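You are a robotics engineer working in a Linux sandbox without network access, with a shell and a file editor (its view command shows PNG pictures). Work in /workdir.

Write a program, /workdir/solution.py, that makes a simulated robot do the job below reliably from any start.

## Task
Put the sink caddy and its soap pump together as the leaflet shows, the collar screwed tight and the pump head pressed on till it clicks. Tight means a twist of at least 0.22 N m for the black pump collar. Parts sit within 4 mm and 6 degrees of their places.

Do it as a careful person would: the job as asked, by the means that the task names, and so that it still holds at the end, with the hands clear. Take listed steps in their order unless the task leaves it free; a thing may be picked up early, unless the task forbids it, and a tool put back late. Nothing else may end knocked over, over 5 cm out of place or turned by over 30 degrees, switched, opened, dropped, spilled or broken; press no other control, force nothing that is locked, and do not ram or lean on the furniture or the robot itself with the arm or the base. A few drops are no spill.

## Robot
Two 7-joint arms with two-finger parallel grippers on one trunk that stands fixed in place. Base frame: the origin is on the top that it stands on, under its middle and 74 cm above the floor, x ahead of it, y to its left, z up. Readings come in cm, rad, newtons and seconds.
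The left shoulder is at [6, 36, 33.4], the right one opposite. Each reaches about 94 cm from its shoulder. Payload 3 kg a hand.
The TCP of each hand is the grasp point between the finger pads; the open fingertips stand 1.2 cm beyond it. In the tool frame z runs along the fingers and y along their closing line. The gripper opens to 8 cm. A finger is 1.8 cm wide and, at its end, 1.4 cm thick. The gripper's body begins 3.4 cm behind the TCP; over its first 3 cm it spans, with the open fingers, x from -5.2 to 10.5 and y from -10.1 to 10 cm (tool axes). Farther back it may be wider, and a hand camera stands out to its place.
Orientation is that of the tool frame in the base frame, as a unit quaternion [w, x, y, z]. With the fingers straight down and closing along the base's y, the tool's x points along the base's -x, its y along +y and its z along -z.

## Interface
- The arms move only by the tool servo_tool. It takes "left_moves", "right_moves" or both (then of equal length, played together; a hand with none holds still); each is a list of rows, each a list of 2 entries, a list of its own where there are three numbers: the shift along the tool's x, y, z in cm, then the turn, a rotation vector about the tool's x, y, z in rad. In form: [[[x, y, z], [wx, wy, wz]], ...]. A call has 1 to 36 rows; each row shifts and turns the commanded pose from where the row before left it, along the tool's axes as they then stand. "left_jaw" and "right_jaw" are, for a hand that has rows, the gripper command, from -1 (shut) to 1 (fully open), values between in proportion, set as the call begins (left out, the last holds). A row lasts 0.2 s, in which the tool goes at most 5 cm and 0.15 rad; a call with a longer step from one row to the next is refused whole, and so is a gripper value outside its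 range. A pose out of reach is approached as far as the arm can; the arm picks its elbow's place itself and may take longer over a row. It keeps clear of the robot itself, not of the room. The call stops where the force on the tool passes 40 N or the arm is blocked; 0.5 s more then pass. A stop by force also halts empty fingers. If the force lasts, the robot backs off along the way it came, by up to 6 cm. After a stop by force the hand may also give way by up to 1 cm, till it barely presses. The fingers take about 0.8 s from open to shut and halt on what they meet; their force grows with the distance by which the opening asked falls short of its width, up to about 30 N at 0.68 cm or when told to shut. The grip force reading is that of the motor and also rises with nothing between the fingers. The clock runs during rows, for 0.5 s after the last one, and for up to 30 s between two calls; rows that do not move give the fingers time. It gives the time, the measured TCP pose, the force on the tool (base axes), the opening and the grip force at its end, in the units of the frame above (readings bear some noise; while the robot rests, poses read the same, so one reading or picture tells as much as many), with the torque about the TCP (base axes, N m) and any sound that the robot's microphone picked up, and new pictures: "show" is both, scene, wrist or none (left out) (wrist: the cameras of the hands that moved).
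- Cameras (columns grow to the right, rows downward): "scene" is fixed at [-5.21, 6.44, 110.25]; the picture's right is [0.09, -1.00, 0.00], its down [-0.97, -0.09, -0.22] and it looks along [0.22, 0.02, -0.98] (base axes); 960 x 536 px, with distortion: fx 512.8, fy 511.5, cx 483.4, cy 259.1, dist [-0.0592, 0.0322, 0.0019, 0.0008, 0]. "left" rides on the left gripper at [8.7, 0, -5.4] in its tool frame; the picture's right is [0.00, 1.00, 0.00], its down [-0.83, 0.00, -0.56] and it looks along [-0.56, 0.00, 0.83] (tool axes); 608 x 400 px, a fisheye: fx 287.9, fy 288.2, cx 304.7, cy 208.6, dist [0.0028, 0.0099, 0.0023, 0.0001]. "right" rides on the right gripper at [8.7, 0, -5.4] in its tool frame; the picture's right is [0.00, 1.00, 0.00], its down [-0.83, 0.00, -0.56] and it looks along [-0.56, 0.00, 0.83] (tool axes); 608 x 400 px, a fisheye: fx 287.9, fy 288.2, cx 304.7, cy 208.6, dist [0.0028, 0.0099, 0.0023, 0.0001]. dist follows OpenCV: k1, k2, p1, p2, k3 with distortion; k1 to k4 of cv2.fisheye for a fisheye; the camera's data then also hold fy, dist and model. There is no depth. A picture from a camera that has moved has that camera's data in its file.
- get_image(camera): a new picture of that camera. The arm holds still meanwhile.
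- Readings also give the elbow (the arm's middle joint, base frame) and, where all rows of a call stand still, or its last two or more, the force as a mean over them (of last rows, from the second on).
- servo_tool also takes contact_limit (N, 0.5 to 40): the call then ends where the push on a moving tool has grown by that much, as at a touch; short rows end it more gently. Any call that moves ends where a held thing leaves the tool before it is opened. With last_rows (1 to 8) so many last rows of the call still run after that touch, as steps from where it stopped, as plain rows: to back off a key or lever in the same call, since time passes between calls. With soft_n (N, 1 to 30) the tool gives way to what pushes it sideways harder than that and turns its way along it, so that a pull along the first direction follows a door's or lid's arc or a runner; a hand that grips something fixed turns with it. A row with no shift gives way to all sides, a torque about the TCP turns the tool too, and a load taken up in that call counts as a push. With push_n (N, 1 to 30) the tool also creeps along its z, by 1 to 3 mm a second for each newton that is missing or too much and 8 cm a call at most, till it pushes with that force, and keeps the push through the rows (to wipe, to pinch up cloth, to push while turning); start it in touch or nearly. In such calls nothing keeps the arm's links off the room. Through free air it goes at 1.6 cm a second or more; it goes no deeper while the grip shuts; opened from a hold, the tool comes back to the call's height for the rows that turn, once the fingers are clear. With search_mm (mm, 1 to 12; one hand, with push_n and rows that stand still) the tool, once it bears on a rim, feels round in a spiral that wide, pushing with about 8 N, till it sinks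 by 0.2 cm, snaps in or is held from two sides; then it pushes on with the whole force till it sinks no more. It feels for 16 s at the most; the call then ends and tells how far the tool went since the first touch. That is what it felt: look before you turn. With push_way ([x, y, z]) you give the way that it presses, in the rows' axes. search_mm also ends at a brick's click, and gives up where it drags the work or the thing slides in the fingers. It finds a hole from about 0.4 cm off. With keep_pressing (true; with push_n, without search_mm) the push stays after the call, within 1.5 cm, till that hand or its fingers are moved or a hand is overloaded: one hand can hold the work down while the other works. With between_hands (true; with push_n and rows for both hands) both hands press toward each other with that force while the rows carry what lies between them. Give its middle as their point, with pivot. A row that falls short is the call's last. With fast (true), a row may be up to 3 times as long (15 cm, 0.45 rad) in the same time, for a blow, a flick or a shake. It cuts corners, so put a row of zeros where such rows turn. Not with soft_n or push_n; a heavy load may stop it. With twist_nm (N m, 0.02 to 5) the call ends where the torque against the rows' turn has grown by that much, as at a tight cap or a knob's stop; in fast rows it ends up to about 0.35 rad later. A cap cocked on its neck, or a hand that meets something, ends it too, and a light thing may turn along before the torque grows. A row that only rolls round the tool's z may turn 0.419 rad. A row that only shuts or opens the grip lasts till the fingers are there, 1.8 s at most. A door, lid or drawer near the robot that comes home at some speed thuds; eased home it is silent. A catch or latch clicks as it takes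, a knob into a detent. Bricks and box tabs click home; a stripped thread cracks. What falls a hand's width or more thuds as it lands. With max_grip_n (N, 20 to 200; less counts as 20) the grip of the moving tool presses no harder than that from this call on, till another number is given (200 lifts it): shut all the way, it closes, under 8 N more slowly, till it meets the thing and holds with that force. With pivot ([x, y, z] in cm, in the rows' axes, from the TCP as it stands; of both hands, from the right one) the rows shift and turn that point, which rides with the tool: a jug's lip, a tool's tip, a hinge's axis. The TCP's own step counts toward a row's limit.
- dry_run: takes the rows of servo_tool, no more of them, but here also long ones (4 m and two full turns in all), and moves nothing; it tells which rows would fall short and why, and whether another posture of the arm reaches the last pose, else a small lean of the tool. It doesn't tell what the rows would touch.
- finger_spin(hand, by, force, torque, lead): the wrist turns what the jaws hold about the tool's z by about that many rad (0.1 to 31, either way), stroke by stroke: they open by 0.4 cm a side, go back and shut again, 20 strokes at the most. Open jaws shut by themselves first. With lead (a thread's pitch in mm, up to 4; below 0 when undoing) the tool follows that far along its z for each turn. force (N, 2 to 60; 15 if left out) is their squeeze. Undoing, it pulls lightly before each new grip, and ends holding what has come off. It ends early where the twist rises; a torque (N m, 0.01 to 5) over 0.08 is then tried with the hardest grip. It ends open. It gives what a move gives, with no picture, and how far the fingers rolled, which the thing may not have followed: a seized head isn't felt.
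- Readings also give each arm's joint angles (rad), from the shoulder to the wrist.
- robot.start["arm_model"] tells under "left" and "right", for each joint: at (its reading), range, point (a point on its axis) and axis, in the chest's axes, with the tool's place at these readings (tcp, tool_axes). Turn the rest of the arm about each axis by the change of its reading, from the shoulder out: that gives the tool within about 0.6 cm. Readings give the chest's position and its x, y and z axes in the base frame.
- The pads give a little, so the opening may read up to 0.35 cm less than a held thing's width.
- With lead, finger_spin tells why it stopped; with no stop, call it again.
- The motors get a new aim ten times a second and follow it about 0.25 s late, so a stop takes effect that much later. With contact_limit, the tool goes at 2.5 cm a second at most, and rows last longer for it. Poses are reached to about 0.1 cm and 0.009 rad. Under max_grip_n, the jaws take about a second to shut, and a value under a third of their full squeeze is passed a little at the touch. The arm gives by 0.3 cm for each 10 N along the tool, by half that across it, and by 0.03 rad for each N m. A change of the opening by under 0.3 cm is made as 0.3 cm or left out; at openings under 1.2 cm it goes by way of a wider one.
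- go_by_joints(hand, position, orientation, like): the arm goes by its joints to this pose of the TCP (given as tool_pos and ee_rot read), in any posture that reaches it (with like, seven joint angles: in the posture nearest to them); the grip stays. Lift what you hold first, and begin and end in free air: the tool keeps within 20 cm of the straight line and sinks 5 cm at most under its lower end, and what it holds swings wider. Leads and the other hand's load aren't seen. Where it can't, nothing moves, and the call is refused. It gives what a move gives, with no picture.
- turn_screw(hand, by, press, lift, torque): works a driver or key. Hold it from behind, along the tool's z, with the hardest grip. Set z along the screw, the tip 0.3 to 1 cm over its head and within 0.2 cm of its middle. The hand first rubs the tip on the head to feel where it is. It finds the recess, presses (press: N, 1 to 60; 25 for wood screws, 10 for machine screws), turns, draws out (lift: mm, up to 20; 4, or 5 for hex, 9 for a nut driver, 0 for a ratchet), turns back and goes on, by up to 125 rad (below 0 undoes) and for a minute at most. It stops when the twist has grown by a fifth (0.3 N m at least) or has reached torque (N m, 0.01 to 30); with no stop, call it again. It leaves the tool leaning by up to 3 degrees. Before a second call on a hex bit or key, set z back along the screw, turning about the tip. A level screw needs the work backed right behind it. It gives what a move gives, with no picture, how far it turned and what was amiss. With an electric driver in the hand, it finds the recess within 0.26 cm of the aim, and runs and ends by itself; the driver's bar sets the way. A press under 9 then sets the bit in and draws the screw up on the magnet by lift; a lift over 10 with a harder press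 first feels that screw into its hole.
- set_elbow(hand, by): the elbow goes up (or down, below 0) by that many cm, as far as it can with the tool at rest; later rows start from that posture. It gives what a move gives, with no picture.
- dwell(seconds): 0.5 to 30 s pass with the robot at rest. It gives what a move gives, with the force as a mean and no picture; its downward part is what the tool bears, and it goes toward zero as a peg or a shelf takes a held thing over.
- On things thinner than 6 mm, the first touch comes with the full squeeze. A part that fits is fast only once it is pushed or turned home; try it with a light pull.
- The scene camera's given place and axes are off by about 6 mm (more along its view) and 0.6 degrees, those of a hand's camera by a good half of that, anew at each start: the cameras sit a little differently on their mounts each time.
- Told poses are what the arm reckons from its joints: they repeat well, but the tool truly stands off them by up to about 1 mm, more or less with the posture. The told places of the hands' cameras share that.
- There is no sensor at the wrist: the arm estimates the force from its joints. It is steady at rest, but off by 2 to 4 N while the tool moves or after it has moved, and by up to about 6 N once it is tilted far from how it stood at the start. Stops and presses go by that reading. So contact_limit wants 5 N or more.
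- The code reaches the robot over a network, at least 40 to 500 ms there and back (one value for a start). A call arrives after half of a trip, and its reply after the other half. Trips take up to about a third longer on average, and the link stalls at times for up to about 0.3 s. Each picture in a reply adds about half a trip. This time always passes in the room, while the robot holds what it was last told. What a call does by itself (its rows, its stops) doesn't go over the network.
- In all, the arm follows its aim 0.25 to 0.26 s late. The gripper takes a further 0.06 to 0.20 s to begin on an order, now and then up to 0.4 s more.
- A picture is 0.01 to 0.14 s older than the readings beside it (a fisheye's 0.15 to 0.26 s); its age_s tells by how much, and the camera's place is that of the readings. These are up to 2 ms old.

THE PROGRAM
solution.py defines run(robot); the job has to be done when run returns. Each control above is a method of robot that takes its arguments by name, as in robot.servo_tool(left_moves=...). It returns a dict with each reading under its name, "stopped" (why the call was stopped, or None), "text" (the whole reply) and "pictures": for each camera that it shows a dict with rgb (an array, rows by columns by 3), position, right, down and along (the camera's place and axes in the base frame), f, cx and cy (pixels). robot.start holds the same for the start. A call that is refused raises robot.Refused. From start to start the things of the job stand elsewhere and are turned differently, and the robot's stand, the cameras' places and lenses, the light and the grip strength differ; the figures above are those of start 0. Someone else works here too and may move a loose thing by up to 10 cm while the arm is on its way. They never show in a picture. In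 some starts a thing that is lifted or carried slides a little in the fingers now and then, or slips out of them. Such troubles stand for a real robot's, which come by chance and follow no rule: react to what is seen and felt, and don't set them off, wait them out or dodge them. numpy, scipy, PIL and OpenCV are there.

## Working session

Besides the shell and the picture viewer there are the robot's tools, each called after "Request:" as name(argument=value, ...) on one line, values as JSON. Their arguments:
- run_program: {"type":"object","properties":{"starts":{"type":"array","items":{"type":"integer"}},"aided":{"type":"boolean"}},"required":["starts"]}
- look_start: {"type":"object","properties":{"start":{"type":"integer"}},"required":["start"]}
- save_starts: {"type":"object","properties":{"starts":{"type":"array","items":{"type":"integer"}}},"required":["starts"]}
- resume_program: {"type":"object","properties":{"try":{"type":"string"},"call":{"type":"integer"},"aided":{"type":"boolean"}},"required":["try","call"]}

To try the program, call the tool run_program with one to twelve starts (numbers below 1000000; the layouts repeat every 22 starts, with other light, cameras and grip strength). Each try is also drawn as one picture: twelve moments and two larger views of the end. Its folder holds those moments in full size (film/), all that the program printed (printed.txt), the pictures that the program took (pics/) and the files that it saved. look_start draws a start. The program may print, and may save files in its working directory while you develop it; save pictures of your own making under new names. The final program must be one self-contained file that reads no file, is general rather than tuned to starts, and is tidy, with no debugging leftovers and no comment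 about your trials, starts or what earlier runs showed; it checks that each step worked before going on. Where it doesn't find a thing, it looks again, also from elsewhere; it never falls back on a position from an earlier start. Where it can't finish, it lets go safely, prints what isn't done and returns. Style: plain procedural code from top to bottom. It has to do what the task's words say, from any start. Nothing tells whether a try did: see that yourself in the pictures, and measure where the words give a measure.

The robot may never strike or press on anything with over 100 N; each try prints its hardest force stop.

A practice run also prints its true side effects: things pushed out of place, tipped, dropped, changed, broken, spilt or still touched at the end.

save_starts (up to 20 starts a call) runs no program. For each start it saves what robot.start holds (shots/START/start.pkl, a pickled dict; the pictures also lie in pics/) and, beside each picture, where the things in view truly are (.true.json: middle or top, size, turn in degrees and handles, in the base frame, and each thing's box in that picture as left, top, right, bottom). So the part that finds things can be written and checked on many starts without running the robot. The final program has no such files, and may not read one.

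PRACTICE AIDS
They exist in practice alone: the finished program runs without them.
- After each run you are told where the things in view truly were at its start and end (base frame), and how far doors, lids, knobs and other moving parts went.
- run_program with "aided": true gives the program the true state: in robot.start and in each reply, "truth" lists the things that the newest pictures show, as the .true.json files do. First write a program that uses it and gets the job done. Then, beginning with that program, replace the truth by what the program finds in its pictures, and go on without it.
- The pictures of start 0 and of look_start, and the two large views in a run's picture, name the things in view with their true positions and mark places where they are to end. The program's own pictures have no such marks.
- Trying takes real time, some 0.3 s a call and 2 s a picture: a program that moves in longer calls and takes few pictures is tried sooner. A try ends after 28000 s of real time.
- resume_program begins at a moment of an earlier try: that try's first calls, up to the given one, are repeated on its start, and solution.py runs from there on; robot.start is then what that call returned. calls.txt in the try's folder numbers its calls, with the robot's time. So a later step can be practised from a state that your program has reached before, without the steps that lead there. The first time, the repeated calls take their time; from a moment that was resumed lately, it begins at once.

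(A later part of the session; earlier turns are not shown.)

```bash
cd /workdir; cat src/35_fit.py src/40_see.py
```

```text
# ---------------------------------------------------------------- fitting shapes to the edges in pictures

def parent_pose(thing, view):
    if thing.hand is None:
        return np.eye(4)
    return view.tools[thing.hand] @ (view.nudge if thing.hand == view.hand else np.eye(4))


def behind_triangles(points, eye, triangles):
    rays = (points - eye).astype(np.float32)
    a, b, c = np.swapaxes(triangles - eye, 0, 1).astype(np.float32)
    volume = np.sum(a * np.cross(b, c), axis=1)
    one, two, three = (rays @ (np.cross(p, q) * np.sign(volume)[:, None]).T for p, q in ((a, b), (b, c), (c, a)))
    return ((one > 0) & (two > 0) & (three > 0) & (one + two + three > np.abs(volume))).any(axis=1)


def behind_robot(points, eye, view):
    """Which points an arm or a hand hides from the eye."""
    hidden = np.zeros(len(points), bool)
    rays = points - eye
    ways = unit(rays)
    for hand in HANDS:
        links = world.arms[hand].link < 7
        balls, radii = view.balls[hand][links] - eye, world.arms[hand].radius[links] - 0.5
        front = np.sqrt(np.maximum(np.sum(balls * balls, axis=1) - radii ** 2, 0.01))
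        hidden |= ((ways @ balls.T > front) & (np.linalg.norm(rays, axis=1)[:, None] > front)).any(axis=1)
        middles, halves = view.boxes[hand]
        start = moved(inverse(view.tools[hand]), eye)
        way = rays @ view.tools[hand][:3, :3] + 1e-9
        front = np.sqrt(np.maximum(np.sum((middles - start) ** 2 - halves ** 2, axis=1), 0))
        ray, box = np.nonzero((unit(way) @ (middles - start).T > front) & (np.abs(start - middles) > halves + 0.5).any(axis=1))
        one, two = ((middles[box] + side * halves[box] - start) / way[ray] for side in (-1, 1))
        enter, leave = np.minimum(one, two).max(axis=1), np.maximum(one, two).min(axis=1)
        hidden[ray[(enter < leave) & (enter < 0.99) & (leave > 0)]] = True
    return hidden


def in_sight(points, view, things):
    """Which points are in the picture and not hidden by the robot or by these things."""
    eye = camera_pose(view)[:3, 3]
    ways = unit(points - eye)
    seen = in_picture(view, project(view, points)) & ~behind_robot(points, eye, view)
    for thing in things:
        pose = parent_pose(thing, view) @ thing.pose
        middle = moved(pose, thing.shape.middle) - eye
        front = middle @ middle - thing.shape.radius ** 2
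        near = seen & (ways @ middle > (np.sqrt(front) if front > 0 else -np.inf))
        if near.any():
            seen[near] = ~behind_triangles(points[near], eye, moved(pose, thing.rough.triangles))
    return seen


def with_neighbours(things):
    names = [thing.name for thing in things]
    return list(things) + [t for t in world.things.values() if t.name not in names]


def outline(thing, view, things):
    """The thing's edge samples (place and stretch, in its own axes) that the view should show."""
    pose = parent_pose(thing, view) @ thing.pose
    place, span, one, two = np.swapaxes(thing.shape.edges, 0, 1)
    toward = unit(moved(inverse(pose), camera_pose(view)[:3, 3]) - place)
    first, second = np.sum(one * toward, axis=1) > 0, np.sum(two * toward, axis=1) > 0
    keep = np.flatnonzero((first != second) | (thing.shape.sharp & first & second))
    lifted = place[keep] + 0.12 * toward[keep] + 0.05 * unit(one + two)[keep]
    keep = keep[in_sight(moved(pose, lifted), view, things)] if len(keep) else keep
    return place[keep], span[keep]


def edge_strength(view, spots, normals):
    """How strongly the picture changes along the normals (and not across them), in grains."""
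    uu, uv, vv = np.moveaxis(sample(view.slopes, spots), -1, 0)
    u, v = normals[..., 0], normals[..., 1]
    along = np.maximum(u * u * uu + 2 * u * v * uv + v * v * vv, 0)
    return np.sqrt(along) / view.grain, np.sqrt(np.maximum(uu + vv - along, 0)) / view.grain


def find_edges(thing, view, samples, reach):
    """For each edge sample, the nearest clear edge of the picture within reach pixels."""
    pose = parent_pose(thing, view) @ thing.pose
    points = moved(pose, samples[0])
    spots = project(view, points)
    stretch = project(view, moved(pose, samples[0] + samples[1] * 0.1)) - spots
    normals = unit(stretch) @ [[0, 1], [-1, 0]]
    offsets = np.arange(-np.ceil(reach) - 1, np.ceil(reach) + 1.1)
    strength, across = edge_strength(view, spots[:, None] + normals[:, None] * offsets[:, None], normals[:, None])
    low, here, high = strength[:, :-2], strength[:, 1:-1], strength[:, 2:]
    place = offsets[1:-1] + np.clip((low - high) / (2 * np.minimum(low + high - 2 * here, -1e-6)), -0.5, 0.5)
    clear = np.maximum(here - 1.5 * across[:, 1:-1] - 1, 0) * ((here > low) & (here >= high))
    clear = clear / (clear + 2.5)
    best = (clear * np.exp(-0.5 * (place / (0.7 * reach)) ** 2)).argmax(axis=1)
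    rows = np.arange(len(best))
    return Record(points=points, spots=spots, normals=normals, offset=place[rows, best], clear=clear[rows, best],
                  length=np.minimum(np.linalg.norm(stretch, axis=1) * 10, 8))


def loosen(holder, key, pivot, spread):
    """Let the pose holder.key change in a fit: about the pivot, by about spread (3 shifts, 3 turns) in its parent's axes."""
    start = vars(holder)[key] if isinstance(holder, Record) else holder[key]
    return Record(owner=holder, slot=vars(holder) if isinstance(holder, Record) else holder, key=key, start=start,
                  pivot=moved(inverse(start), pivot), weight=1 / np.asarray(spread, float) ** 2)


def loosen_thing(thing, spread):
    return loosen(thing, 'pose', np.zeros(3) if thing.hand else moved(thing.pose, thing.shape.middle), spread)


def adjust(things, views, loose, reaches=(6, 4, 2.5, 1.5), focus=None):
    """Move what is loose (things, views' nudges, cameras' mounts) till the things' outlines lie on the pictures' edges."""
    size = 6 * len(loose)
    blockers = with_neighbours(things)
    for reach in reaches:
        sights = [(thing, view, outline(thing, view, blockers)) for thing in things for view in views]
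        for _ in range(3):
            matrix = np.diag(np.concatenate([part.weight for part in loose]))
            pivots = [moved(part.slot[part.key], part.pivot) for part in loose]
            pull = -matrix @ np.concatenate([[*(pivot - moved(part.start, part.pivot)), *turn_of(part.slot[part.key] @ inverse(part.start))]
                                             for part, pivot in zip(loose, pivots)])
            rates, offsets, weights = [np.zeros((0, size))], [[]], [[]]
            for thing, view, samples in sights:
                if len(samples[0]) == 0:
                    continue
                found = find_edges(thing, view, samples, reach)
                slope = np.stack([np.sum((project(view, found.points + 0.01 * axis) - found.spots) * found.normals, axis=1)
                                  for axis in np.eye(3)], axis=1) / 0.01
                rate = np.zeros((len(slope), size))
                for k, (part, pivot) in enumerate(zip(loose, pivots)):
                    if part.owner is thing:
                        parent, sign = parent_pose(thing, view), 1
                    elif (part.owner is view and thing.hand != view.hand) or (part.owner is world.mounts and part.key == view.hand):
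                        parent, sign = view.tools[view.hand], -1
                    else:
                        continue
                    lever = np.cross(found.points - moved(parent, pivot), slope)
                    rate[:, 6 * k:6 * k + 6] = sign * np.hstack([slope @ parent[:3, :3], lever @ parent[:3, :3]])
                rates.append(rate)
                offsets.append(found.offset)
                away = 0 if focus is None else np.linalg.norm(found.points - focus, axis=1) / 5
                weights.append(found.clear * found.length / 4 / (1 + away ** 4))
            rates, offsets, weights = np.vstack(rates), np.concatenate(offsets), np.concatenate(weights)
            step = np.zeros(size)
            for _ in range(4):
                trust = weights / (1 + ((offsets - rates @ step) / (0.4 * reach)) ** 2) ** 2 / (0.5 + 0.25 * reach) ** 2
                step = np.linalg.solve(matrix + (rates.T * trust) @ rates, pull + (rates.T * trust) @ offsets)
            for part, pivot, change in zip(loose, pivots, step.reshape(-1, 6)):
                part.slot[part.key] = shift(change[:3]) @ turn_about(pivot, change[3:]) @ part.slot[part.key]


def edge_support(thing, views, things=()):
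    """The share of the thing's outline that the pictures bear out, and that outline's length in pixels."""
    blockers = with_neighbours([thing, *things])
    good = length = 0.0
    for view in views:
        samples = outline(thing, view, blockers)
        if len(samples[0]):
            found = find_edges(thing, view, samples, 2)
            good += np.sum(found.length * np.minimum(found.clear * 2, 1) * np.exp(-0.5 * (found.offset / 1.1) ** 2))
            length += found.length.sum()
    return good / (length + 5), length


# ---------------------------------------------------------------- finding things

BOARDS = ('pump board', 'caddy board')
FURNITURE = ('base', *BOARDS, 'leaflet')
# For each kind: the colour that gives it away, the height at which that shows, and the ways it can rest (tip, turns).
LOOKS = {
    'base': ('green', 2.4, []), 'pump board': ('blue', 0.8, []), 'caddy board': ('blue', 0.8, []), 'leaflet': ('pale', 13, []),
    'bottle': ('pale', 5, [(0, 4), (90, 1)]),
    'barrel': ('pale', 1.2, [(88, 1)]),
    'ball': ('glint', 1.0, [(0, 0)]),
    'spring': ('gold', 1.0, [(0, 0), (90, 2)]),
    'plunger': ('red', 0.6, [(0, 0), (94, 1)]),
    'collar': ('black', 1.8, [(0, 0), (180, 0), (90, 1)]),
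    'head': ('steel', 1.7, [(0, 1), (180, 1)]),
    'post': ('wood', 1.0, [(90, 1)]),
    'rail': ('steel', 0.7, [(89, 1)]),
    'cup': ('orange', 2.5, [(0, 0), (180, 0), (90, 1)]),
    'grid': ('wood', 1.2, [(0, 2), (180, 2)]),
    'brush': ('wood', 3.5, [(0, 0), (93, 1)]),
    'stone': ('stone', 2.0, [(0, 2), (90, 2)])}


def ground(points):
    """The height of the table, or of a board, under each point."""
    height = np.zeros(len(points))
    for name in BOARDS:
        if name in world.things:
            inside = np.abs(moved(inverse(world.things[name].pose), points)[:, :2]) < [D['Px'], D['Py']]
            height[inside.all(axis=1)] = BOARD_TOP
    return height


def on_table(points):
    """Which points are over the free part of the table."""
    x, y = (points - world.origin)[:, :2].T
    feet = [([-1, 0], 9.5)] + [(world.arms[hand].point[0, :2] - [2, 0], 10.5) for hand in HANDS]
    free = np.all([np.linalg.norm(points[:, :2] - middle, axis=1) > radius for middle, radius in feet], axis=0)
    return free & (np.abs(y) < 58) & (x < 32) & (points[:, 0] > -3)


def square(reach, step):
    """Level offsets on a square grid."""
    line = np.linspace(-reach, reach, 2 * int(round(reach / step)) + 1)
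    return np.stack(np.meshgrid(line, line, 0.0, indexing='ij'), axis=-1).reshape(-1, 3)


def settle(thing, pose):
    """The pose in which the thing comes to rest when it is set down like this."""
    for reach in (0.36, 0.08, 0.015, 0.003):
        points = moved(pose, thing.shape.cloud)
        foot = np.append(moved(pose, thing.shape.weight)[:2], points[:, 2].min())
        points = points[points[:, 2] < foot[2] + 1.5]
        slopes = square(reach, reach / 4)
        lifts = (ground(points) - points[:, 2] - slopes @ (points - foot).T).max(axis=1)
        best = (lifts + 0.02 * np.linalg.norm(slopes, axis=1)).argmin()
        pose = shift(Z * lifts[best]) @ turn_about(foot, np.cross(slopes[best], Z)) @ pose
    return pose


def rests_near(thing, pose, reach):
    """The different rests that the thing finds when it is set down like this, give or take reach."""
    found, near = [], np.array([[0, 0, 0], X, -X, Y, -Y])
    spot = moved(pose, thing.shape.weight)
    for offset in near * reach if np.ptp(ground(spot + near * (reach + thing.shape.radius))) else near[:1]:
        rest = shift(-offset) @ settle(thing, shift(offset) @ pose)
        if all(abs(rest[2, 3] - other[2, 3]) > 0.3 or angle_between(rest[:3, 2], other[:3, 2]) > 0.1 for other in found):
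            found.append(rest)
    return found


def rest_poses(thing, spot):
    """For each way in which the thing may rest, its poses at about this spot."""
    step = np.clip(50 / thing.shape.radius, 3, 22)
    if thing.kind in FURNITURE:
        return [[shift(spot * [1, 1, 0]) @ turn(Z * yaw * DEG) @ shift(-thing.shape.middle * [1, 1, 0]) for yaw in np.arange(-7, 8) * step]]
    ways = []
    for tip, count in LOOKS[thing.kind][2]:
        ways.append([])
        for yaw in np.linspace(0, 360 / count, pieces(360 / count, step), endpoint=False) if count else [0]:
            pose = shift(spot) @ turn(Z * yaw * DEG) @ turn(Y * tip * DEG) @ shift(-thing.shape.weight)
            ways[-1] += rests_near(thing, pose, 0.5 + thing.shape.radius / 4)
    return ways


def known_pixels(view, but):
    """The pixels that show things already found; of the boards, only their edges."""
    mask = np.zeros(view.image.shape[:2], np.uint8)
    for thing in world.things.values():
        pose = parent_pose(thing, view) @ thing.pose
        if thing.name in BOARDS:
            for spot in project(view, moved(pose, thing.shape.edges[:, 0])).astype(int).tolist():
                cv2.circle(mask, spot, 3, 1, -1)
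        elif thing.name != but:
            spots = project(view, moved(pose, thing.rough.cloud))
            spots = spots[in_picture(view, spots, -30)].astype(np.int32)
            if len(spots):
                cv2.fillConvexPoly(mask, cv2.convexHull(spots), 1)
    return cv2.dilate(mask, np.ones((3, 3), np.uint8))


def hints(thing, views, centre, reach):
    """Places, the likeliest first, where the views show the thing's colour with edges that nothing known accounts for."""
    colour, height, _ = LOOKS[thing.kind]
    spots = square(reach, 0.5) + centre * [1, 1, 0]
    side, width = int(np.sqrt(len(spots))), min(thing.shape.radius * 0.8, 1.5 if colour == 'red' else 9)
    spots[:, 2] = ground(spots) + height
    total = weight = 0
    for view in views:
        evidence = blur(view.colours[colour], 1.5)
        if colour in ('pale', 'steel', 'wood', 'gold'):
            evidence *= blur(np.linalg.norm(view.strokes, axis=2), 2)
        where = project(view, spots)
        eye = camera_pose(view)[:3, 3]
        seen = in_picture(view, where) & (sample(known_pixels(view, thing.name), where) == 0)
        seen &= on_table(spots + (spots - eye) * (spots[:, 2] / np.maximum(eye[2] - spots[:, 2], 1))[:, None])
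        seen[seen] = ~behind_robot(spots[seen], eye, view)
        share = blur(seen.reshape(side, side), width)
        total += np.sqrt(blur((sample(evidence, where) * seen).reshape(side, side), width) * share)
        weight += share
    heat = total / (weight + 1) * on_table(spots).reshape(side, side)
    peaks = np.flatnonzero((heat == cv2.dilate(heat, np.ones((7, 7), np.uint8))) & (heat > max(0.02, 0.3 * heat.max())))
    return spots[peaks[np.argsort(-heat.ravel()[peaks])]]


def painted(thing, view, blockers):
    """Points on the thing's faces that the view should show, their colours and their shares of the picture."""
    faces = thing.shape.faces[::1 + len(thing.shape.faces) // 150]
    points = moved(thing.pose, faces[:, :3])
    toward = unit(camera_pose(view)[:3, 3] - points)
    share = np.sum(toward @ thing.pose[:3, :3] * faces[:, 3:6], axis=1) * faces[:, 6]
    keep = np.flatnonzero(share > 0.2 * faces[:, 6])
    keep = keep[in_sight(points[keep] + 0.15 * toward[keep], view, blockers)]
    return points[keep], faces[keep, 7].astype(int), share[keep]


def colour_share(thing, views, offsets, blockers):
    """How much of the thing has the right colour in the views, when it is shifted by each offset; its rarest colour counts most."""
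    good, area = np.zeros((len(COLOURS), len(offsets))), np.zeros(len(COLOURS))
    for view in views:
        points, colours, share = painted(thing, view, blockers)
        for k in np.unique(colours):
            where = project(view, points[colours == k] + offsets[:, None])
            good[k] += sample(view.colours[COLOURS[k]], where) @ share[colours == k]
            area[k] += share[colours == k].sum()
    return (good[area > 0] / area[area > 0, None]).min(axis=0) if area.any() else good[0]


def stroke_share(thing, views, offsets, blockers):
    """How well the thing's outline follows the views' edges, when it is shifted by each offset."""
    good, length = np.zeros(len(offsets)), 40.0
    for view in views:
        place, span = outline(Record(**{**vars(thing), 'shape': thing.rough}), view, blockers)
        points = moved(thing.pose, place)
        stretch = (project(view, moved(thing.pose, place + span * 0.1)) - project(view, points)) * 10
        (u, v), size = unit(stretch).T, np.linalg.norm(stretch, axis=1)
        arrows = sample(view.wide, project(view, points + offsets[:, None]))
        good += arrows[..., 0] @ ((v * v - u * u) * size) - arrows[..., 1] @ (2 * u * v * size)
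        length += size.sum()
    return good / length


def prepare(thing, views):
    """Give the views the maps that a search for the thing needs."""
    for view in views:
        view.colours = {COLOURS[k]: colour_map(view, COLOURS[k]) for k in np.unique(thing.shape.faces[:, 7]).astype(int)}
        view.strokes = stroke_map(view)
        width = 1.8 + thing.shape.radius / 8
        view.wide = blur(view.strokes, width) * width * 1.5


def belief(thing, views):
    """From 0 to 1, how well the views bear out that the thing is where it is thought to be."""
    edges, colour = edge_support(thing, views)[0], colour_share(thing, views, np.zeros((1, 3)), with_neighbours([thing]))[0]
    return np.sqrt(edges) * colour * 1.3 if thing.kind == 'ball' else edges * np.sqrt(colour)


def fit_resting(thing, views, reaches):
    """Fit a thing that may rest aslant, then as it would come to rest there; the belief in the better fit is returned."""
    fits, starts = [], [thing.pose]
    if thing.kind not in FURNITURE:
        adjust([thing], views, [loosen_thing(thing, [0.7, 0.7, 0.2, 0.1, 0.1, 0.2])], reaches)
        fits.append((belief(thing, views) * 0.85, thing.pose))
        middle = moved(thing.pose, thing.shape.middle)
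        starts = [shift((middle - moved(rest, thing.shape.middle)) * [1, 1, 0]) @ rest for rest in rests_near(thing, thing.pose, 0.6)
                  if angle_between(rest[:3, 2], thing.pose[:3, 2]) < 0.16 or thing.kind == 'ball']
    for thing.pose in starts:
        lean = 0.003 if np.abs(thing.pose[2, :3]).max() > 0.999 else 0.02
        adjust([thing], views, [loosen_thing(thing, [0.7, 0.7, 0.03, lean, lean, 0.1])], reaches)
        fits.append((belief(thing, views), thing.pose))
    best, thing.pose = max(fits, key=lambda entry: entry[0])
    return best


def overlaps(thing):
    """Whether the thing would stand inside one that is already found."""
    points = moved(thing.pose, thing.rough.cloud)
    others = obstacles([thing.name, *BOARDS])
    return np.mean(others.query(points, distance_upper_bound=0.4)[0] < 0.4) > 0.2


def best_views(views, spot, count):
    """Some views, from different sides, that show the spot from near."""
    around = spot + np.vstack([np.eye(3), -np.eye(3)[:2]]) * 1.5 + Z * 0.5
    rays = np.array([spot - camera_pose(view)[:3, 3] for view in views])
    worth = np.array([in_sight(around, view, world.things.values()).mean() * view.focal[0] for view in views])
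    worth /= np.maximum(np.linalg.norm(rays, axis=1), 25)
    chosen = []
    while len(chosen) < count and worth.max() > 0.8:
        chosen.append(worth.argmax())
        worth *= np.minimum(1, 0.5 + angle_between(rays, rays[chosen[-1]]))
        worth[chosen] = 0
    return [views[k] for k in chosen]


def match_at(thing, views, ways, offsets):
    """Try the thing's poses, each shifted by these offsets; it is left in the best, and the belief in that is returned."""
    tries = []
    for rank, poses in enumerate(ways):
        found = []
        for thing.pose in poses:
            blockers = with_neighbours([thing])
            scores = stroke_share(thing, views, offsets, blockers)
            found.append((scores.max(), scores, thing.pose))
        found.sort(key=lambda entry: -entry[0])
        for _, scores, thing.pose in found[:4]:
            top = np.argsort(-scores)[:16]
            scores = scores[top] * (0.2 + colour_share(thing, views[:2], offsets[top], blockers))
            tries.append((scores.max() * (0.88 if rank else 1), rank, shift(offsets[top[scores.argmax()]]) @ thing.pose))
    tries.sort(key=lambda entry: -entry[0])
    results, ranks = [(0.0, thing.pose)], []
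    for score, rank, thing.pose in tries:
        if score > max(0.05, 0.7 * tries[0][0]) and ranks.count(rank) < 2:
            score = fit_resting(thing, views, (6, 4, 2.5, 1.5) if thing.shape.radius > 5 else (4, 2.5, 1.5))
            results.append((score * (0.88 if rank else 1) * (not overlaps(thing)), thing.pose))
            ranks.append(rank)
    best, thing.pose = max(results, key=lambda entry: entry[0])
    return best


def search(name, views, centre, reach, sure=0.5):
    """Look for the thing within reach of the centre; the likeliest find is returned with the belief in it."""
    world.things.pop(name, None)
    thing = make_thing(name, np.eye(4))
    prepare(thing, views)
    span = min(6, 0.7 + thing.shape.radius * (0.8 if name == 'bottle' else 0.5))
    best = (0.0, thing.pose)
    for spot in hints(thing, views, centre, reach)[:6]:
        chosen = best_views(views, spot, 4)
        score = match_at(thing, chosen, rest_poses(thing, spot), square(span, 0.3 + span / 20)) if chosen else 0
        note('  try', name, spot, score, moved(thing.pose, thing.shape.middle), len(chosen))  # DEV
        best = max(best, (score, thing.pose), key=lambda entry: entry[0])
        if score > sure:
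            break
    thing.belief, thing.pose = best
    return thing
```

```bash
cd /workdir; cat src/50_arm.py src/60_motion.py
```

```text
# ---------------------------------------------------------------- the arms' reach and room

def make_arm(hand, reply):
    """The arm's joints, and a row of balls (link, middle, radius) that covers its links."""
    model = reply['arm_model'][hand]
    chest = shift(reply['chest position'])
    chest[:3, :3] = np.transpose(reply['chest axes'])
    point, axis = moved(chest, model['point']), unit(np.array(model['axis']) @ chest[:3, :3].T)
    tool = shift(model['tcp'])
    tool[:3, :3] = Rotation.from_matrix(np.transpose(model['tool_axes'])).as_matrix()
    tool = chest @ tool
    shoulder, elbow, wrist = point[0], point[3], point[4]
    upper = unit(point[2] - shoulder)
    fore = axis[4] * np.sign(axis[4] @ (wrist - elbow))
    balls = [(0, shoulder - Z * down, radius) for down, radius in ((28, 9.0), (20, 7.2), (12, 6.8))]
    balls += [(0, shoulder - Z * 28 - X * 7, 10.0)]
    balls += [(1, shoulder + axis[1] * side, 6.6) for side in (-6.5, 0, 6.5)]
    balls += [(2, shoulder + upper * out, 6.6) for out in (10, 17, 24)]
    balls += [(3, elbow + axis[3] * side, 6.2) for side in (-5.5, 0, 5.5)]
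    balls += [(4, wrist - fore * back, 6.2) for back in (32, 25)]
    balls += [(5, wrist - fore * back + axis[5] * side, radius)
              for back, radius in ((17, 4.6), (9, 4.6), (0, 5.2)) for side in (-6.5, 0, 6.5)]
    balls += [(6, moved(tool, -Z * back), radius) for back, radius in ((13, 4.6), (17, 4.6), (21, 5.0), (26, 4.8))]
    balls += [(7, moved(tool, [0, side, -back]), 4.0) for side in (-7, -2.5, 2.5, 7) for back in (6.5, 11)]
    balls += [(7, moved(tool, middle), 2.6) for middle in ([8.7, 0, -5.4], [0, 4, -1], [0, -4, -1], [0, 0, -1])]
    link, middle, radius = (np.array(column) for column in zip(*balls))
    low, high = np.transpose(model['range'])
    return Record(at=np.array(model['at']), point=point, axis=axis, tool=tool, low=low, high=high,
                  link=link, middle=middle, radius=radius, rest=np.array([0, -0.6, 0, 2.5, 0, 1.24, -0.3]))


def link_poses(hand, joints):
    """For rows of joint angles, how each of the eight links has moved."""
    arm = world.arms[hand]
    angle = (np.atleast_2d(joints) - arm.at)[..., None, None]
    cross = np.cross(np.eye(3)[None], arm.axis[:, None])
    steps = np.tile(np.eye(4), (len(angle), 8, 1, 1))
    steps[:, 1:, :3, :3] = np.eye(3) + np.sin(angle) * cross + (1 - np.cos(angle)) * (cross @ cross)
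    steps[:, 1:, :3, 3] = arm.point - (steps[:, 1:, :3, :3] @ arm.point[..., None])[..., 0]
    for link in range(2, 8):
        steps[:, link] = steps[:, link - 1] @ steps[:, link]
    return steps


def tool_poses(hand, joints):
    return link_poses(hand, joints)[:, 7] @ world.arms[hand].tool


def ball_places(hand, joints):
    arm = world.arms[hand]
    links = link_poses(hand, joints)[:, arm.link]
    return (links[..., :3, :3] @ arm.middle[..., None])[..., 0] + links[..., :3, 3]


def solve_joints(hand, goals, seeds, rounds=60, ease=0.0):
    """Joint angles for each goal from its seed, and whether they reach it; ease pulls off the joints' limits."""
    arm = world.arms[hand]
    joints = np.array(np.broadcast_to(seeds, (len(goals), 7)), float)
    for done in range(rounds + 1):
        links = link_poses(hand, joints)
        tool = links[:, 7] @ arm.tool
        miss = np.hstack([(goals[:, :3, 3] - tool[:, :3, 3]) / 30, turn_of(goals @ np.swapaxes(tool * (np.arange(4) < 3), 1, 2))])
        if done == rounds:
            return joints, np.linalg.norm(miss, axis=1) < 0.004
        axis = (links[:, :7, :3, :3] @ arm.axis[..., None])[..., 0]
        point = (links[:, :7, :3, :3] @ arm.point[..., None])[..., 0] + links[:, :7, :3, 3]
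        rates = np.swapaxes(np.concatenate([np.cross(axis, tool[:, None, :3, 3] - point) / 30, axis], axis=2), 1, 2)
        pull = np.exp((arm.low - joints) / 0.15) - np.exp((joints - arm.high) / 0.15)
        pull = pull * ease * (done < rounds - 12)
        rest = miss - (rates @ pull[..., None])[..., 0]
        square = rates @ np.swapaxes(rates, 1, 2) + np.eye(6) * 0.002
        step = pull + (np.swapaxes(rates, 1, 2) @ np.linalg.solve(square, rest[..., None]))[..., 0]
        step *= np.minimum(1, 0.4 / (np.abs(step).max(axis=1, keepdims=True) + 1e-9))
        joints = np.clip(joints + step, arm.low + 0.02, arm.high - 0.02)


def hand_boxes(gap):
    """Middles and half sizes of boxes, in the tool's axes, that cover the hand with a little to spare."""
    boxes = [((-2.6, -10.5, -10), (2.6, 10.5, -3.15)), ((-3.4, -6, -10), (3.4, 6, -5.5)),
             ((-4.7, -9.3, -15), (4.7, 9.3, -9.8)), ((-1.5, -10.5, -13), (1.5, 10.5, -9.8)),
             ((-5.5, -2.2, -8.5), (-2, 2.2, -3.8)), ((6.5, -2.0, -7.8), (10.8, 2.0, -3.3)), ((2, -1, -10.3), (7.5, 1, -5.7))]
    for side in (-1, 1):
        boxes += [((-0.95, side * gap / 2, -0.8), (0.95, side * (gap / 2 + 1.45), 1.2)),
                  ((-1.1, side * (gap / 2 + 0.3), -2.0), (1.1, side * (gap / 2 + 2.2), -0.8)),
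                  ((-1.2, side * (gap / 2 + 0.6), -3.4), (1.2, side * (gap / 2 + 2.7), -2.0))]
    boxes = np.array(boxes, float)
    return boxes.mean(axis=1), np.abs(boxes[:, 1] - boxes[:, 0]) / 2


def box_corners(middles, halves):
    signs = np.array([[x, y, z] for x in (-1, 1) for y in (-1, 1) for z in (-1, 1)])
    return (middles[:, None] + halves[:, None] * signs).reshape(-1, 3)


def obstacles(skip=(), above=-1.0):
    """Points on everything that stands in the room, but the things in skip."""
    clouds = [moved(t.pose, t.shape.cloud) for t in world.things.values() if t.hand is None and t.name not in skip]
    points = np.concatenate(clouds + [[[0, 0, 500]]])
    return cKDTree(points[points[:, 2] > above])


def wall_room(points):
    """The distance to the walls behind and to the left, to the wall shelf, and to what stands on the next table."""
    x, y, z = np.moveaxis(points - world.origin, -1, 0)
    return np.min([40 - x, 59.5 - y, np.maximum(13 - x, 76 - z), np.maximum(y + 61, z - 30)], axis=0)


def box_room(points, gap):
    """The least distance of points, given in the tool's axes, from the hand."""
    middles, halves = hand_boxes(gap)
    points = points[(np.abs(points - [2.6, 0, -6.9]) < [12.2, 14.5, 12.1]).all(axis=1)].astype(np.float32)
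    if len(points) == 0:
        return 4.0
    out = [np.abs(points[:, k, None] - middles[:, k].astype(np.float32)) - halves[:, k].astype(np.float32) for k in range(3)]
    inside = np.maximum(np.maximum(out[0], out[1]), out[2]).min()
    return float(inside if inside < 0 else np.sqrt(sum(np.maximum(side, 0) ** 2 for side in out).min()))


def hand_room(tools, gap, tree, load=None):
    """The free room, up to 4 cm, round the hand and the points it carries, for each tool pose."""
    tools = np.asarray(tools)
    corners = box_corners(*hand_boxes(gap))
    hull = np.vstack([[[0, -5, -8], [0, 5, -8], [5, 0, -6], [0, 0, -2]], corners, np.zeros((0, 3)) if load is None else load])
    hull = hull @ np.swapaxes(tools[:, :3, :3], 1, 2) + tools[:, None, :3, 3]
    room = np.minimum(4, np.minimum(hull[..., 2] - world.floor, wall_room(hull) - 1).min(axis=1))
    close = (tree.query(hull[:, :4], distance_upper_bound=14)[0] < [14, 14, 11, 11.5]).any(axis=1)
    for i in np.flatnonzero(close & (room > -1)):
        room[i] = min(room[i], box_room((tree.data - tools[i, :3, 3]) @ tools[i, :3, :3], gap))
    if load is not None:
        room = np.minimum(room, tree.query(hull[:, -len(load):], distance_upper_bound=4.2)[0].min(axis=1) - 0.2)
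    return room


def arms_apart(hand, balls, others):
    """The room between the arm's balls and the other arm in any of its postures."""
    arm, other = world.arms[hand], world.arms[OTHER[hand]]
    theirs = ball_places(OTHER[hand], others)
    apart = cdist(balls[:, arm.link > 1].reshape(-1, 3), theirs.reshape(-1, 3)) - np.tile(other.radius, len(theirs))
    return (apart.min(axis=1).reshape(len(balls), -1) - arm.radius[arm.link > 1]).min(axis=1) - 1.5


def arm_room(hand, joints, tree, others=None):
    """The free room round the arm's links, for each row of joint angles; others are the other arm's angles."""
    arm = world.arms[hand]
    balls = ball_places(hand, joints)
    links, swinging = (arm.link > 1) & (arm.link < 7), arm.link > 1
    room = np.minimum(wall_room(balls) - 1.5, balls[..., 2] - 0.5 - world.floor)
    room = np.minimum(room, np.minimum(tree.query(balls, distance_upper_bound=14)[0], 14) - 0.5)
    room = (room - arm.radius)[:, links].min(axis=1)
    mast = np.hypot(balls[..., 0] + 1, balls[..., 1]) - np.where(balls[..., 2] < 25, 7.5, 4.5) - arm.radius
    apart = arms_apart(hand, balls, joints_now(OTHER[hand]) if others is None else others)
    outer, inner = arm.link >= 5, arm.link <= 1
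    folded = np.linalg.norm(balls[:, outer, None] - balls[:, None, inner], axis=3) - arm.radius[inner]
    folded -= (arm.radius + np.where(arm.link == 7, 1.5, 0.5))[outer, None]
    return np.min([room, mast[:, swinging].min(axis=1), apart, folded.min(axis=(1, 2))], axis=0)


def posture_cost(hand, joints):
    """Low for postures that are far from the joints' limits and free to move every way."""
    arm = world.arms[hand]
    margin = np.minimum(joints - arm.low, arm.high - joints)
    links = link_poses(hand, joints)
    axis = (links[:, :7, :3, :3] @ arm.axis[..., None])[..., 0]
    point = (links[:, :7, :3, :3] @ arm.point[..., None])[..., 0] + links[:, :7, :3, 3]
    rates = np.concatenate([np.cross(axis, (links[:, 7] @ arm.tool)[:, None, :3, 3] - point) / 30, axis], axis=2)
    freedom = np.linalg.svd(rates, compute_uv=False)[:, -1]
    return (3 * np.exp(-margin / 0.12).sum(axis=1) + 3 * np.exp(-freedom / 0.08)
            + 0.15 * (joints[:, [2, 4]] ** 2).sum(axis=1))


def postures(hand, chains, tree, others=None):
    """For each chain of nearby tool poses, the best joint angles along it and their cost (inf: out of reach)."""
    arm, now = world.arms[hand], joints_now(hand)
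    chains = np.asarray(chains)
    seeds = np.array([now, [0, 0, 0, 2.3, 0, 0.8, 0]] + [np.array(seed) * [side, 1, side, 1, side, 1, 1] for side in (-1, 1) for seed in (
        [-0.2, 0.35, 0, 2.85, 2.55, -0.05, 0], [-0.4, 0.3, 0, 2.8, 1.5, 0, 0], [-0.8, 0.3, 1, 2.3, 0, 0.7, 0],
        [-0.9, 0.8, 1.2, 2.0, -1.2, 0.9, 0])])
    goals = np.repeat(chains, len(seeds), axis=0)
    joints = np.tile(seeds, (len(chains), 1))
    fresh = np.arange(len(joints)) % len(seeds) > 0
    bearing = np.arctan2(*(goals[:, 0, 1::-1, 3] - arm.point[0, 1::-1]).T) * arm.axis[0, 2]
    joints[fresh, 0] += bearing[fresh]
    roll = turn_of(inverse(tool_poses(hand, joints)) @ goals[:, 0])[:, 2] * np.sign(arm.axis[6] @ arm.tool[:3, 2])
    centre = (arm.low[6] + arm.high[6]) / 2
    joints[fresh, 6] = (centre + (joints[:, 6] + roll - centre + np.pi) % (2 * np.pi) - np.pi)[fresh]
    cost, route = np.zeros(len(joints)), []
    for k in range(chains.shape[1]):
        good = np.isfinite(cost)
        joints = joints.copy()
        if good.any():
            joints[good], reached = solve_joints(hand, goals[good, k], joints[good], 14 if k else 50, 0 if k else 0.25)
            room = arm_room(hand, joints[good], tree, others)
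            here = posture_cost(hand, joints[good]) + 1.5 * np.exp(-room / 2)
            if k:
                here += 3 * np.maximum(np.abs(joints - route[-1])[good].max(axis=1) - 0.5, 0)
            cost[good] = np.where(reached & (room > 0), np.maximum(cost[good], here), np.inf)
        route.append(joints)
    cost += 0.04 * np.abs(route[0] - now).sum(axis=1)
    best = cost.reshape(len(chains), -1).argmin(axis=1) + np.arange(len(chains)) * len(seeds)
    return np.stack(route, axis=1)[best], cost[best]


# ---------------------------------------------------------------- moving

def joints_now(hand):
    return np.array(world.reply[hand + '_joint angles'])


def tool_now(hand):
    pose = shift(world.reply[hand + '_tool_pos'])
    pose[:3, :3] = Rotation.from_quat(np.roll(world.reply[hand + '_ee_rot'], -1)).as_matrix()
    return pose


def gap_now(hand):
    return world.reply[hand + '_finger_gap']


def force_now(hand):
    return np.array(world.reply[hand + '_contact_force'])


def load_of(hand):
    """Points, in the tool's axes, on what the hand holds."""
    for thing in world.things.values():
        if thing.hand == hand:
            return moved(thing.pose, thing.rough.cloud[::3])
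    return None


def row_between(a, b):
    step = inverse(a) @ b
    return [step[:3, 3].tolist(), turn_of(step).tolist()]


def servo(hand, goals, step=3.0, still=0, **options):
    """Straight moves of the tool through the goals; returns why it stopped short, or None."""
    poses = [world.aims[hand]]
    for goal in goals:
        start = poses[-1]
        count = pieces(max(np.linalg.norm(goal[:3, 3] - start[:3, 3]) / step,
                           np.linalg.norm(turn_of(inverse(start) @ goal)) / 0.12), 1)
        poses += [blend(start, goal, (k + 1) / count) for k in range(count)]
    poses += poses[-1:] * still
    if 'jaw' in options:
        options[hand + '_jaw'] = options.pop('jaw')
    for first in range(0, len(poses) - 1, 36):
        part = poses[first:first + 37]
        rows = [row_between(a, b) for a, b in zip(part, part[1:])]
        world.reply = world.robot.servo_tool(**{hand + '_moves': rows}, **options)
        guided = 'push_n' in options or 'soft_n' in options
        world.aims[hand] = tool_now(hand) if world.reply['stopped'] or guided else part[-1]
        if world.reply['stopped']:
            return world.reply['stopped']
    return None


def joint_line(a, b):
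    return np.linspace(a, b, pieces(np.abs(b - a).max(), 0.05) + 1)


def route_room(hand, a, b, tree):
    """The least room along the joints' straight way from a to b, beyond what is asked for there."""
    line = joint_line(a, b)
    room = arm_room(hand, line, tree)
    if room.min() < min(0, room[0] - 0.3):
        return -1.0
    tools = tool_poses(hand, line)
    room = hand_room(tools, gap_now(hand), tree, load_of(hand))
    gone = np.linalg.norm(tools[:, :3, 3] - tools[0, :3, 3], axis=1) + 10 * np.abs(line - a).max(axis=1)
    left = np.linalg.norm(tools[:, :3, 3] - tools[-1, :3, 3], axis=1) + 10 * np.abs(line - b).max(axis=1)
    asked = np.minimum(2.5, np.minimum(room[0] - 0.25 + 0.1 * gone, room[-1] - 0.25 + 0.1 * left))
    return (room - asked).min()


def find_route(hand, goal, tree):
    """Postures that lead from where the arm is to the goal through free air (None: no way was found)."""
    start = joints_now(hand)
    if route_room(hand, start, goal, tree) >= 0:
        return [goal]
    arm, nodes = world.arms[hand], [start, goal]
    for joints in (start, (start + goal) / 2, goal):
        tool = tool_poses(hand, joints)[0]
        outward = unit((tool[:3, 3] - arm.point[0]) * [1, 1, 0])
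        lifted = [shift(Z * up + outward * out) @ tool for up, out in ((5, 0), (12, 0), (22, 0), (12, 10), (12, -10), (22, 16))]
        found, reached = solve_joints(hand, np.array(lifted), joints, 25)
        nodes += list(found[reached])
    tried = {(0, 1): False}
    for spreads in ((0.25, 0.5), (0.15, 0.4, 0.8), (0.3, 0.6, 1.0)):
        for spread in spreads:
            part = np.clip(world.random.uniform(-0.3, 1.3, (36, 1)), 0, 1)
            extra = start * part + goal * (1 - part) + world.random.normal(0, spread, (36, 7))
            extra = np.clip(extra - np.array([0, 1, 0, 1, 0, 0, 0]) * min(spread, 0.4), arm.low + 0.1, arm.high - 0.1)
            free = (arm_room(hand, extra, tree) > 1) & (hand_room(tool_poses(hand, extra), gap_now(hand), tree, load_of(hand)) > 3)
            nodes += list(extra[free])
        length = cdist(nodes, nodes) ** 1.2 + 0.5
        for (i, j), free in tried.items():
            length[i, j] = length[i, j] * 0.7 if free else np.inf
        for _ in range(150):
            before = dijkstra(length, indices=0, return_predecessors=True)[1]
            if before[1] < 0:
                break
            way = [1]
            while way[0] != 0:
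                way.insert(0, before[way[0]])
            for i, j in zip(way, way[1:]):
                if (i, j) not in tried:
                    tried[i, j] = route_room(hand, nodes[i], nodes[j], tree) >= 0
                    length[i, j] = length[i, j] * 0.7 if tried[i, j] else np.inf
                if not tried[i, j]:
                    break
            else:
                return [nodes[k] for k in way[1:]]
    return None


def go_leg(hand, joints, goal=None, tries=4):
    """One straight move of the joints: in halves where the tool would swing wide, in part by rows where it is refused."""
    start = joints_now(hand)
    tools = tool_poses(hand, joint_line(start, joints))
    places = tools[:, :3, 3]
    straight = np.linspace(places[0], places[-1], len(places))
    if np.linalg.norm(places - straight, axis=1).max() > 14 or places[:, 2].min() < straight[:, 2].min() - 3.5:
        go_leg(hand, (start + joints) / 2)
        return go_leg(hand, joints, goal)
    goal = tools[-1] if goal is None else goal
    try:
        world.reply = world.robot.go_by_joints(
            hand=hand, position=goal[:3, 3].tolist(), like=joints.tolist(),
            orientation=np.roll(Rotation.from_matrix(goal[:3, :3]).as_quat(), 1).tolist())
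        world.aims[hand] = tool_now(hand) if world.reply['stopped'] else goal
    except world.robot.Refused as refusal:
        if tries == 0 or route_room(hand, start, joints, obstacles()) < -0.5:
            raise Trouble(f'the {hand} arm refused a move ({refusal})')
        if servo(hand, tools[2:len(tools) // tries + 2:2] if tries > 1 else [*tools[2::2], goal]) is None and tries > 1:
            return go_leg(hand, joints, goal, tries - 1)
    if world.reply['stopped']:
        raise Trouble(f"the {hand} arm was stopped ({world.reply['stopped']})")


def travel(hand, goal, joints, first=True):
    """Take the tool through free air to the goal, which the arm reaches with these joint angles."""
    legs = find_route(hand, joints, obstacles())
    if legs is None and first and not world.parked[OTHER[hand]]:
        park(OTHER[hand], False)
        legs = find_route(hand, joints, obstacles())
    world.troubles.append((hand, goal))
    if legs is None:
        raise Trouble(f'no free way for the {hand} arm')
    world.parked[hand] = False
    for leg in legs[:-1]:
        go_leg(hand, leg)
    go_leg(hand, joints, goal)
    world.troubles.pop()


def park(hand, first=True):
    if not world.parked[hand]:
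        rest = world.arms[hand].rest
        travel(hand, tool_poses(hand, rest)[0], rest, first)
        world.parked[hand] = True


def make_way(hand, joints):
    """Park the other arm if it is near any of these postures."""
    if arms_apart(hand, ball_places(hand, joints), joints_now(OTHER[hand])).min() < 2:
        park(OTHER[hand])


def set_jaws(hand, gap, **options):
    if gap == 0 or abs(gap_now(hand) - gap) > 0.25:
        servo(hand, [], still=1, jaw=float(np.clip(gap / 4 - 1, -1, 1)), **options)


def take_view(hand):
    view = make_view(world.robot.get_image(camera=hand)['pictures'][hand], hand)
    dev_view(view)  # DEV
    return view


def wake(robot):
    world.robot, world.reply, world.things, world.random = robot, robot.start, {}, np.random.default_rng(1)
    world.arms = {hand: make_arm(hand, robot.start) for hand in HANDS}
    world.aims = {hand: tool_now(hand) for hand in HANDS}
    world.lenses = {hand: inverse(tool_now(hand)) @ told_camera(robot.start['pictures'][hand]) for hand in HANDS}
    world.mounts = {hand: np.eye(4) for hand in HANDS}
    world.whites = {camera: [] for camera in (None, *HANDS)}
    world.parked, world.troubles = {hand: False for hand in HANDS}, []
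    world.origin, world.floor = np.array([28.0, -5.0, 0.0]), 26.0
```

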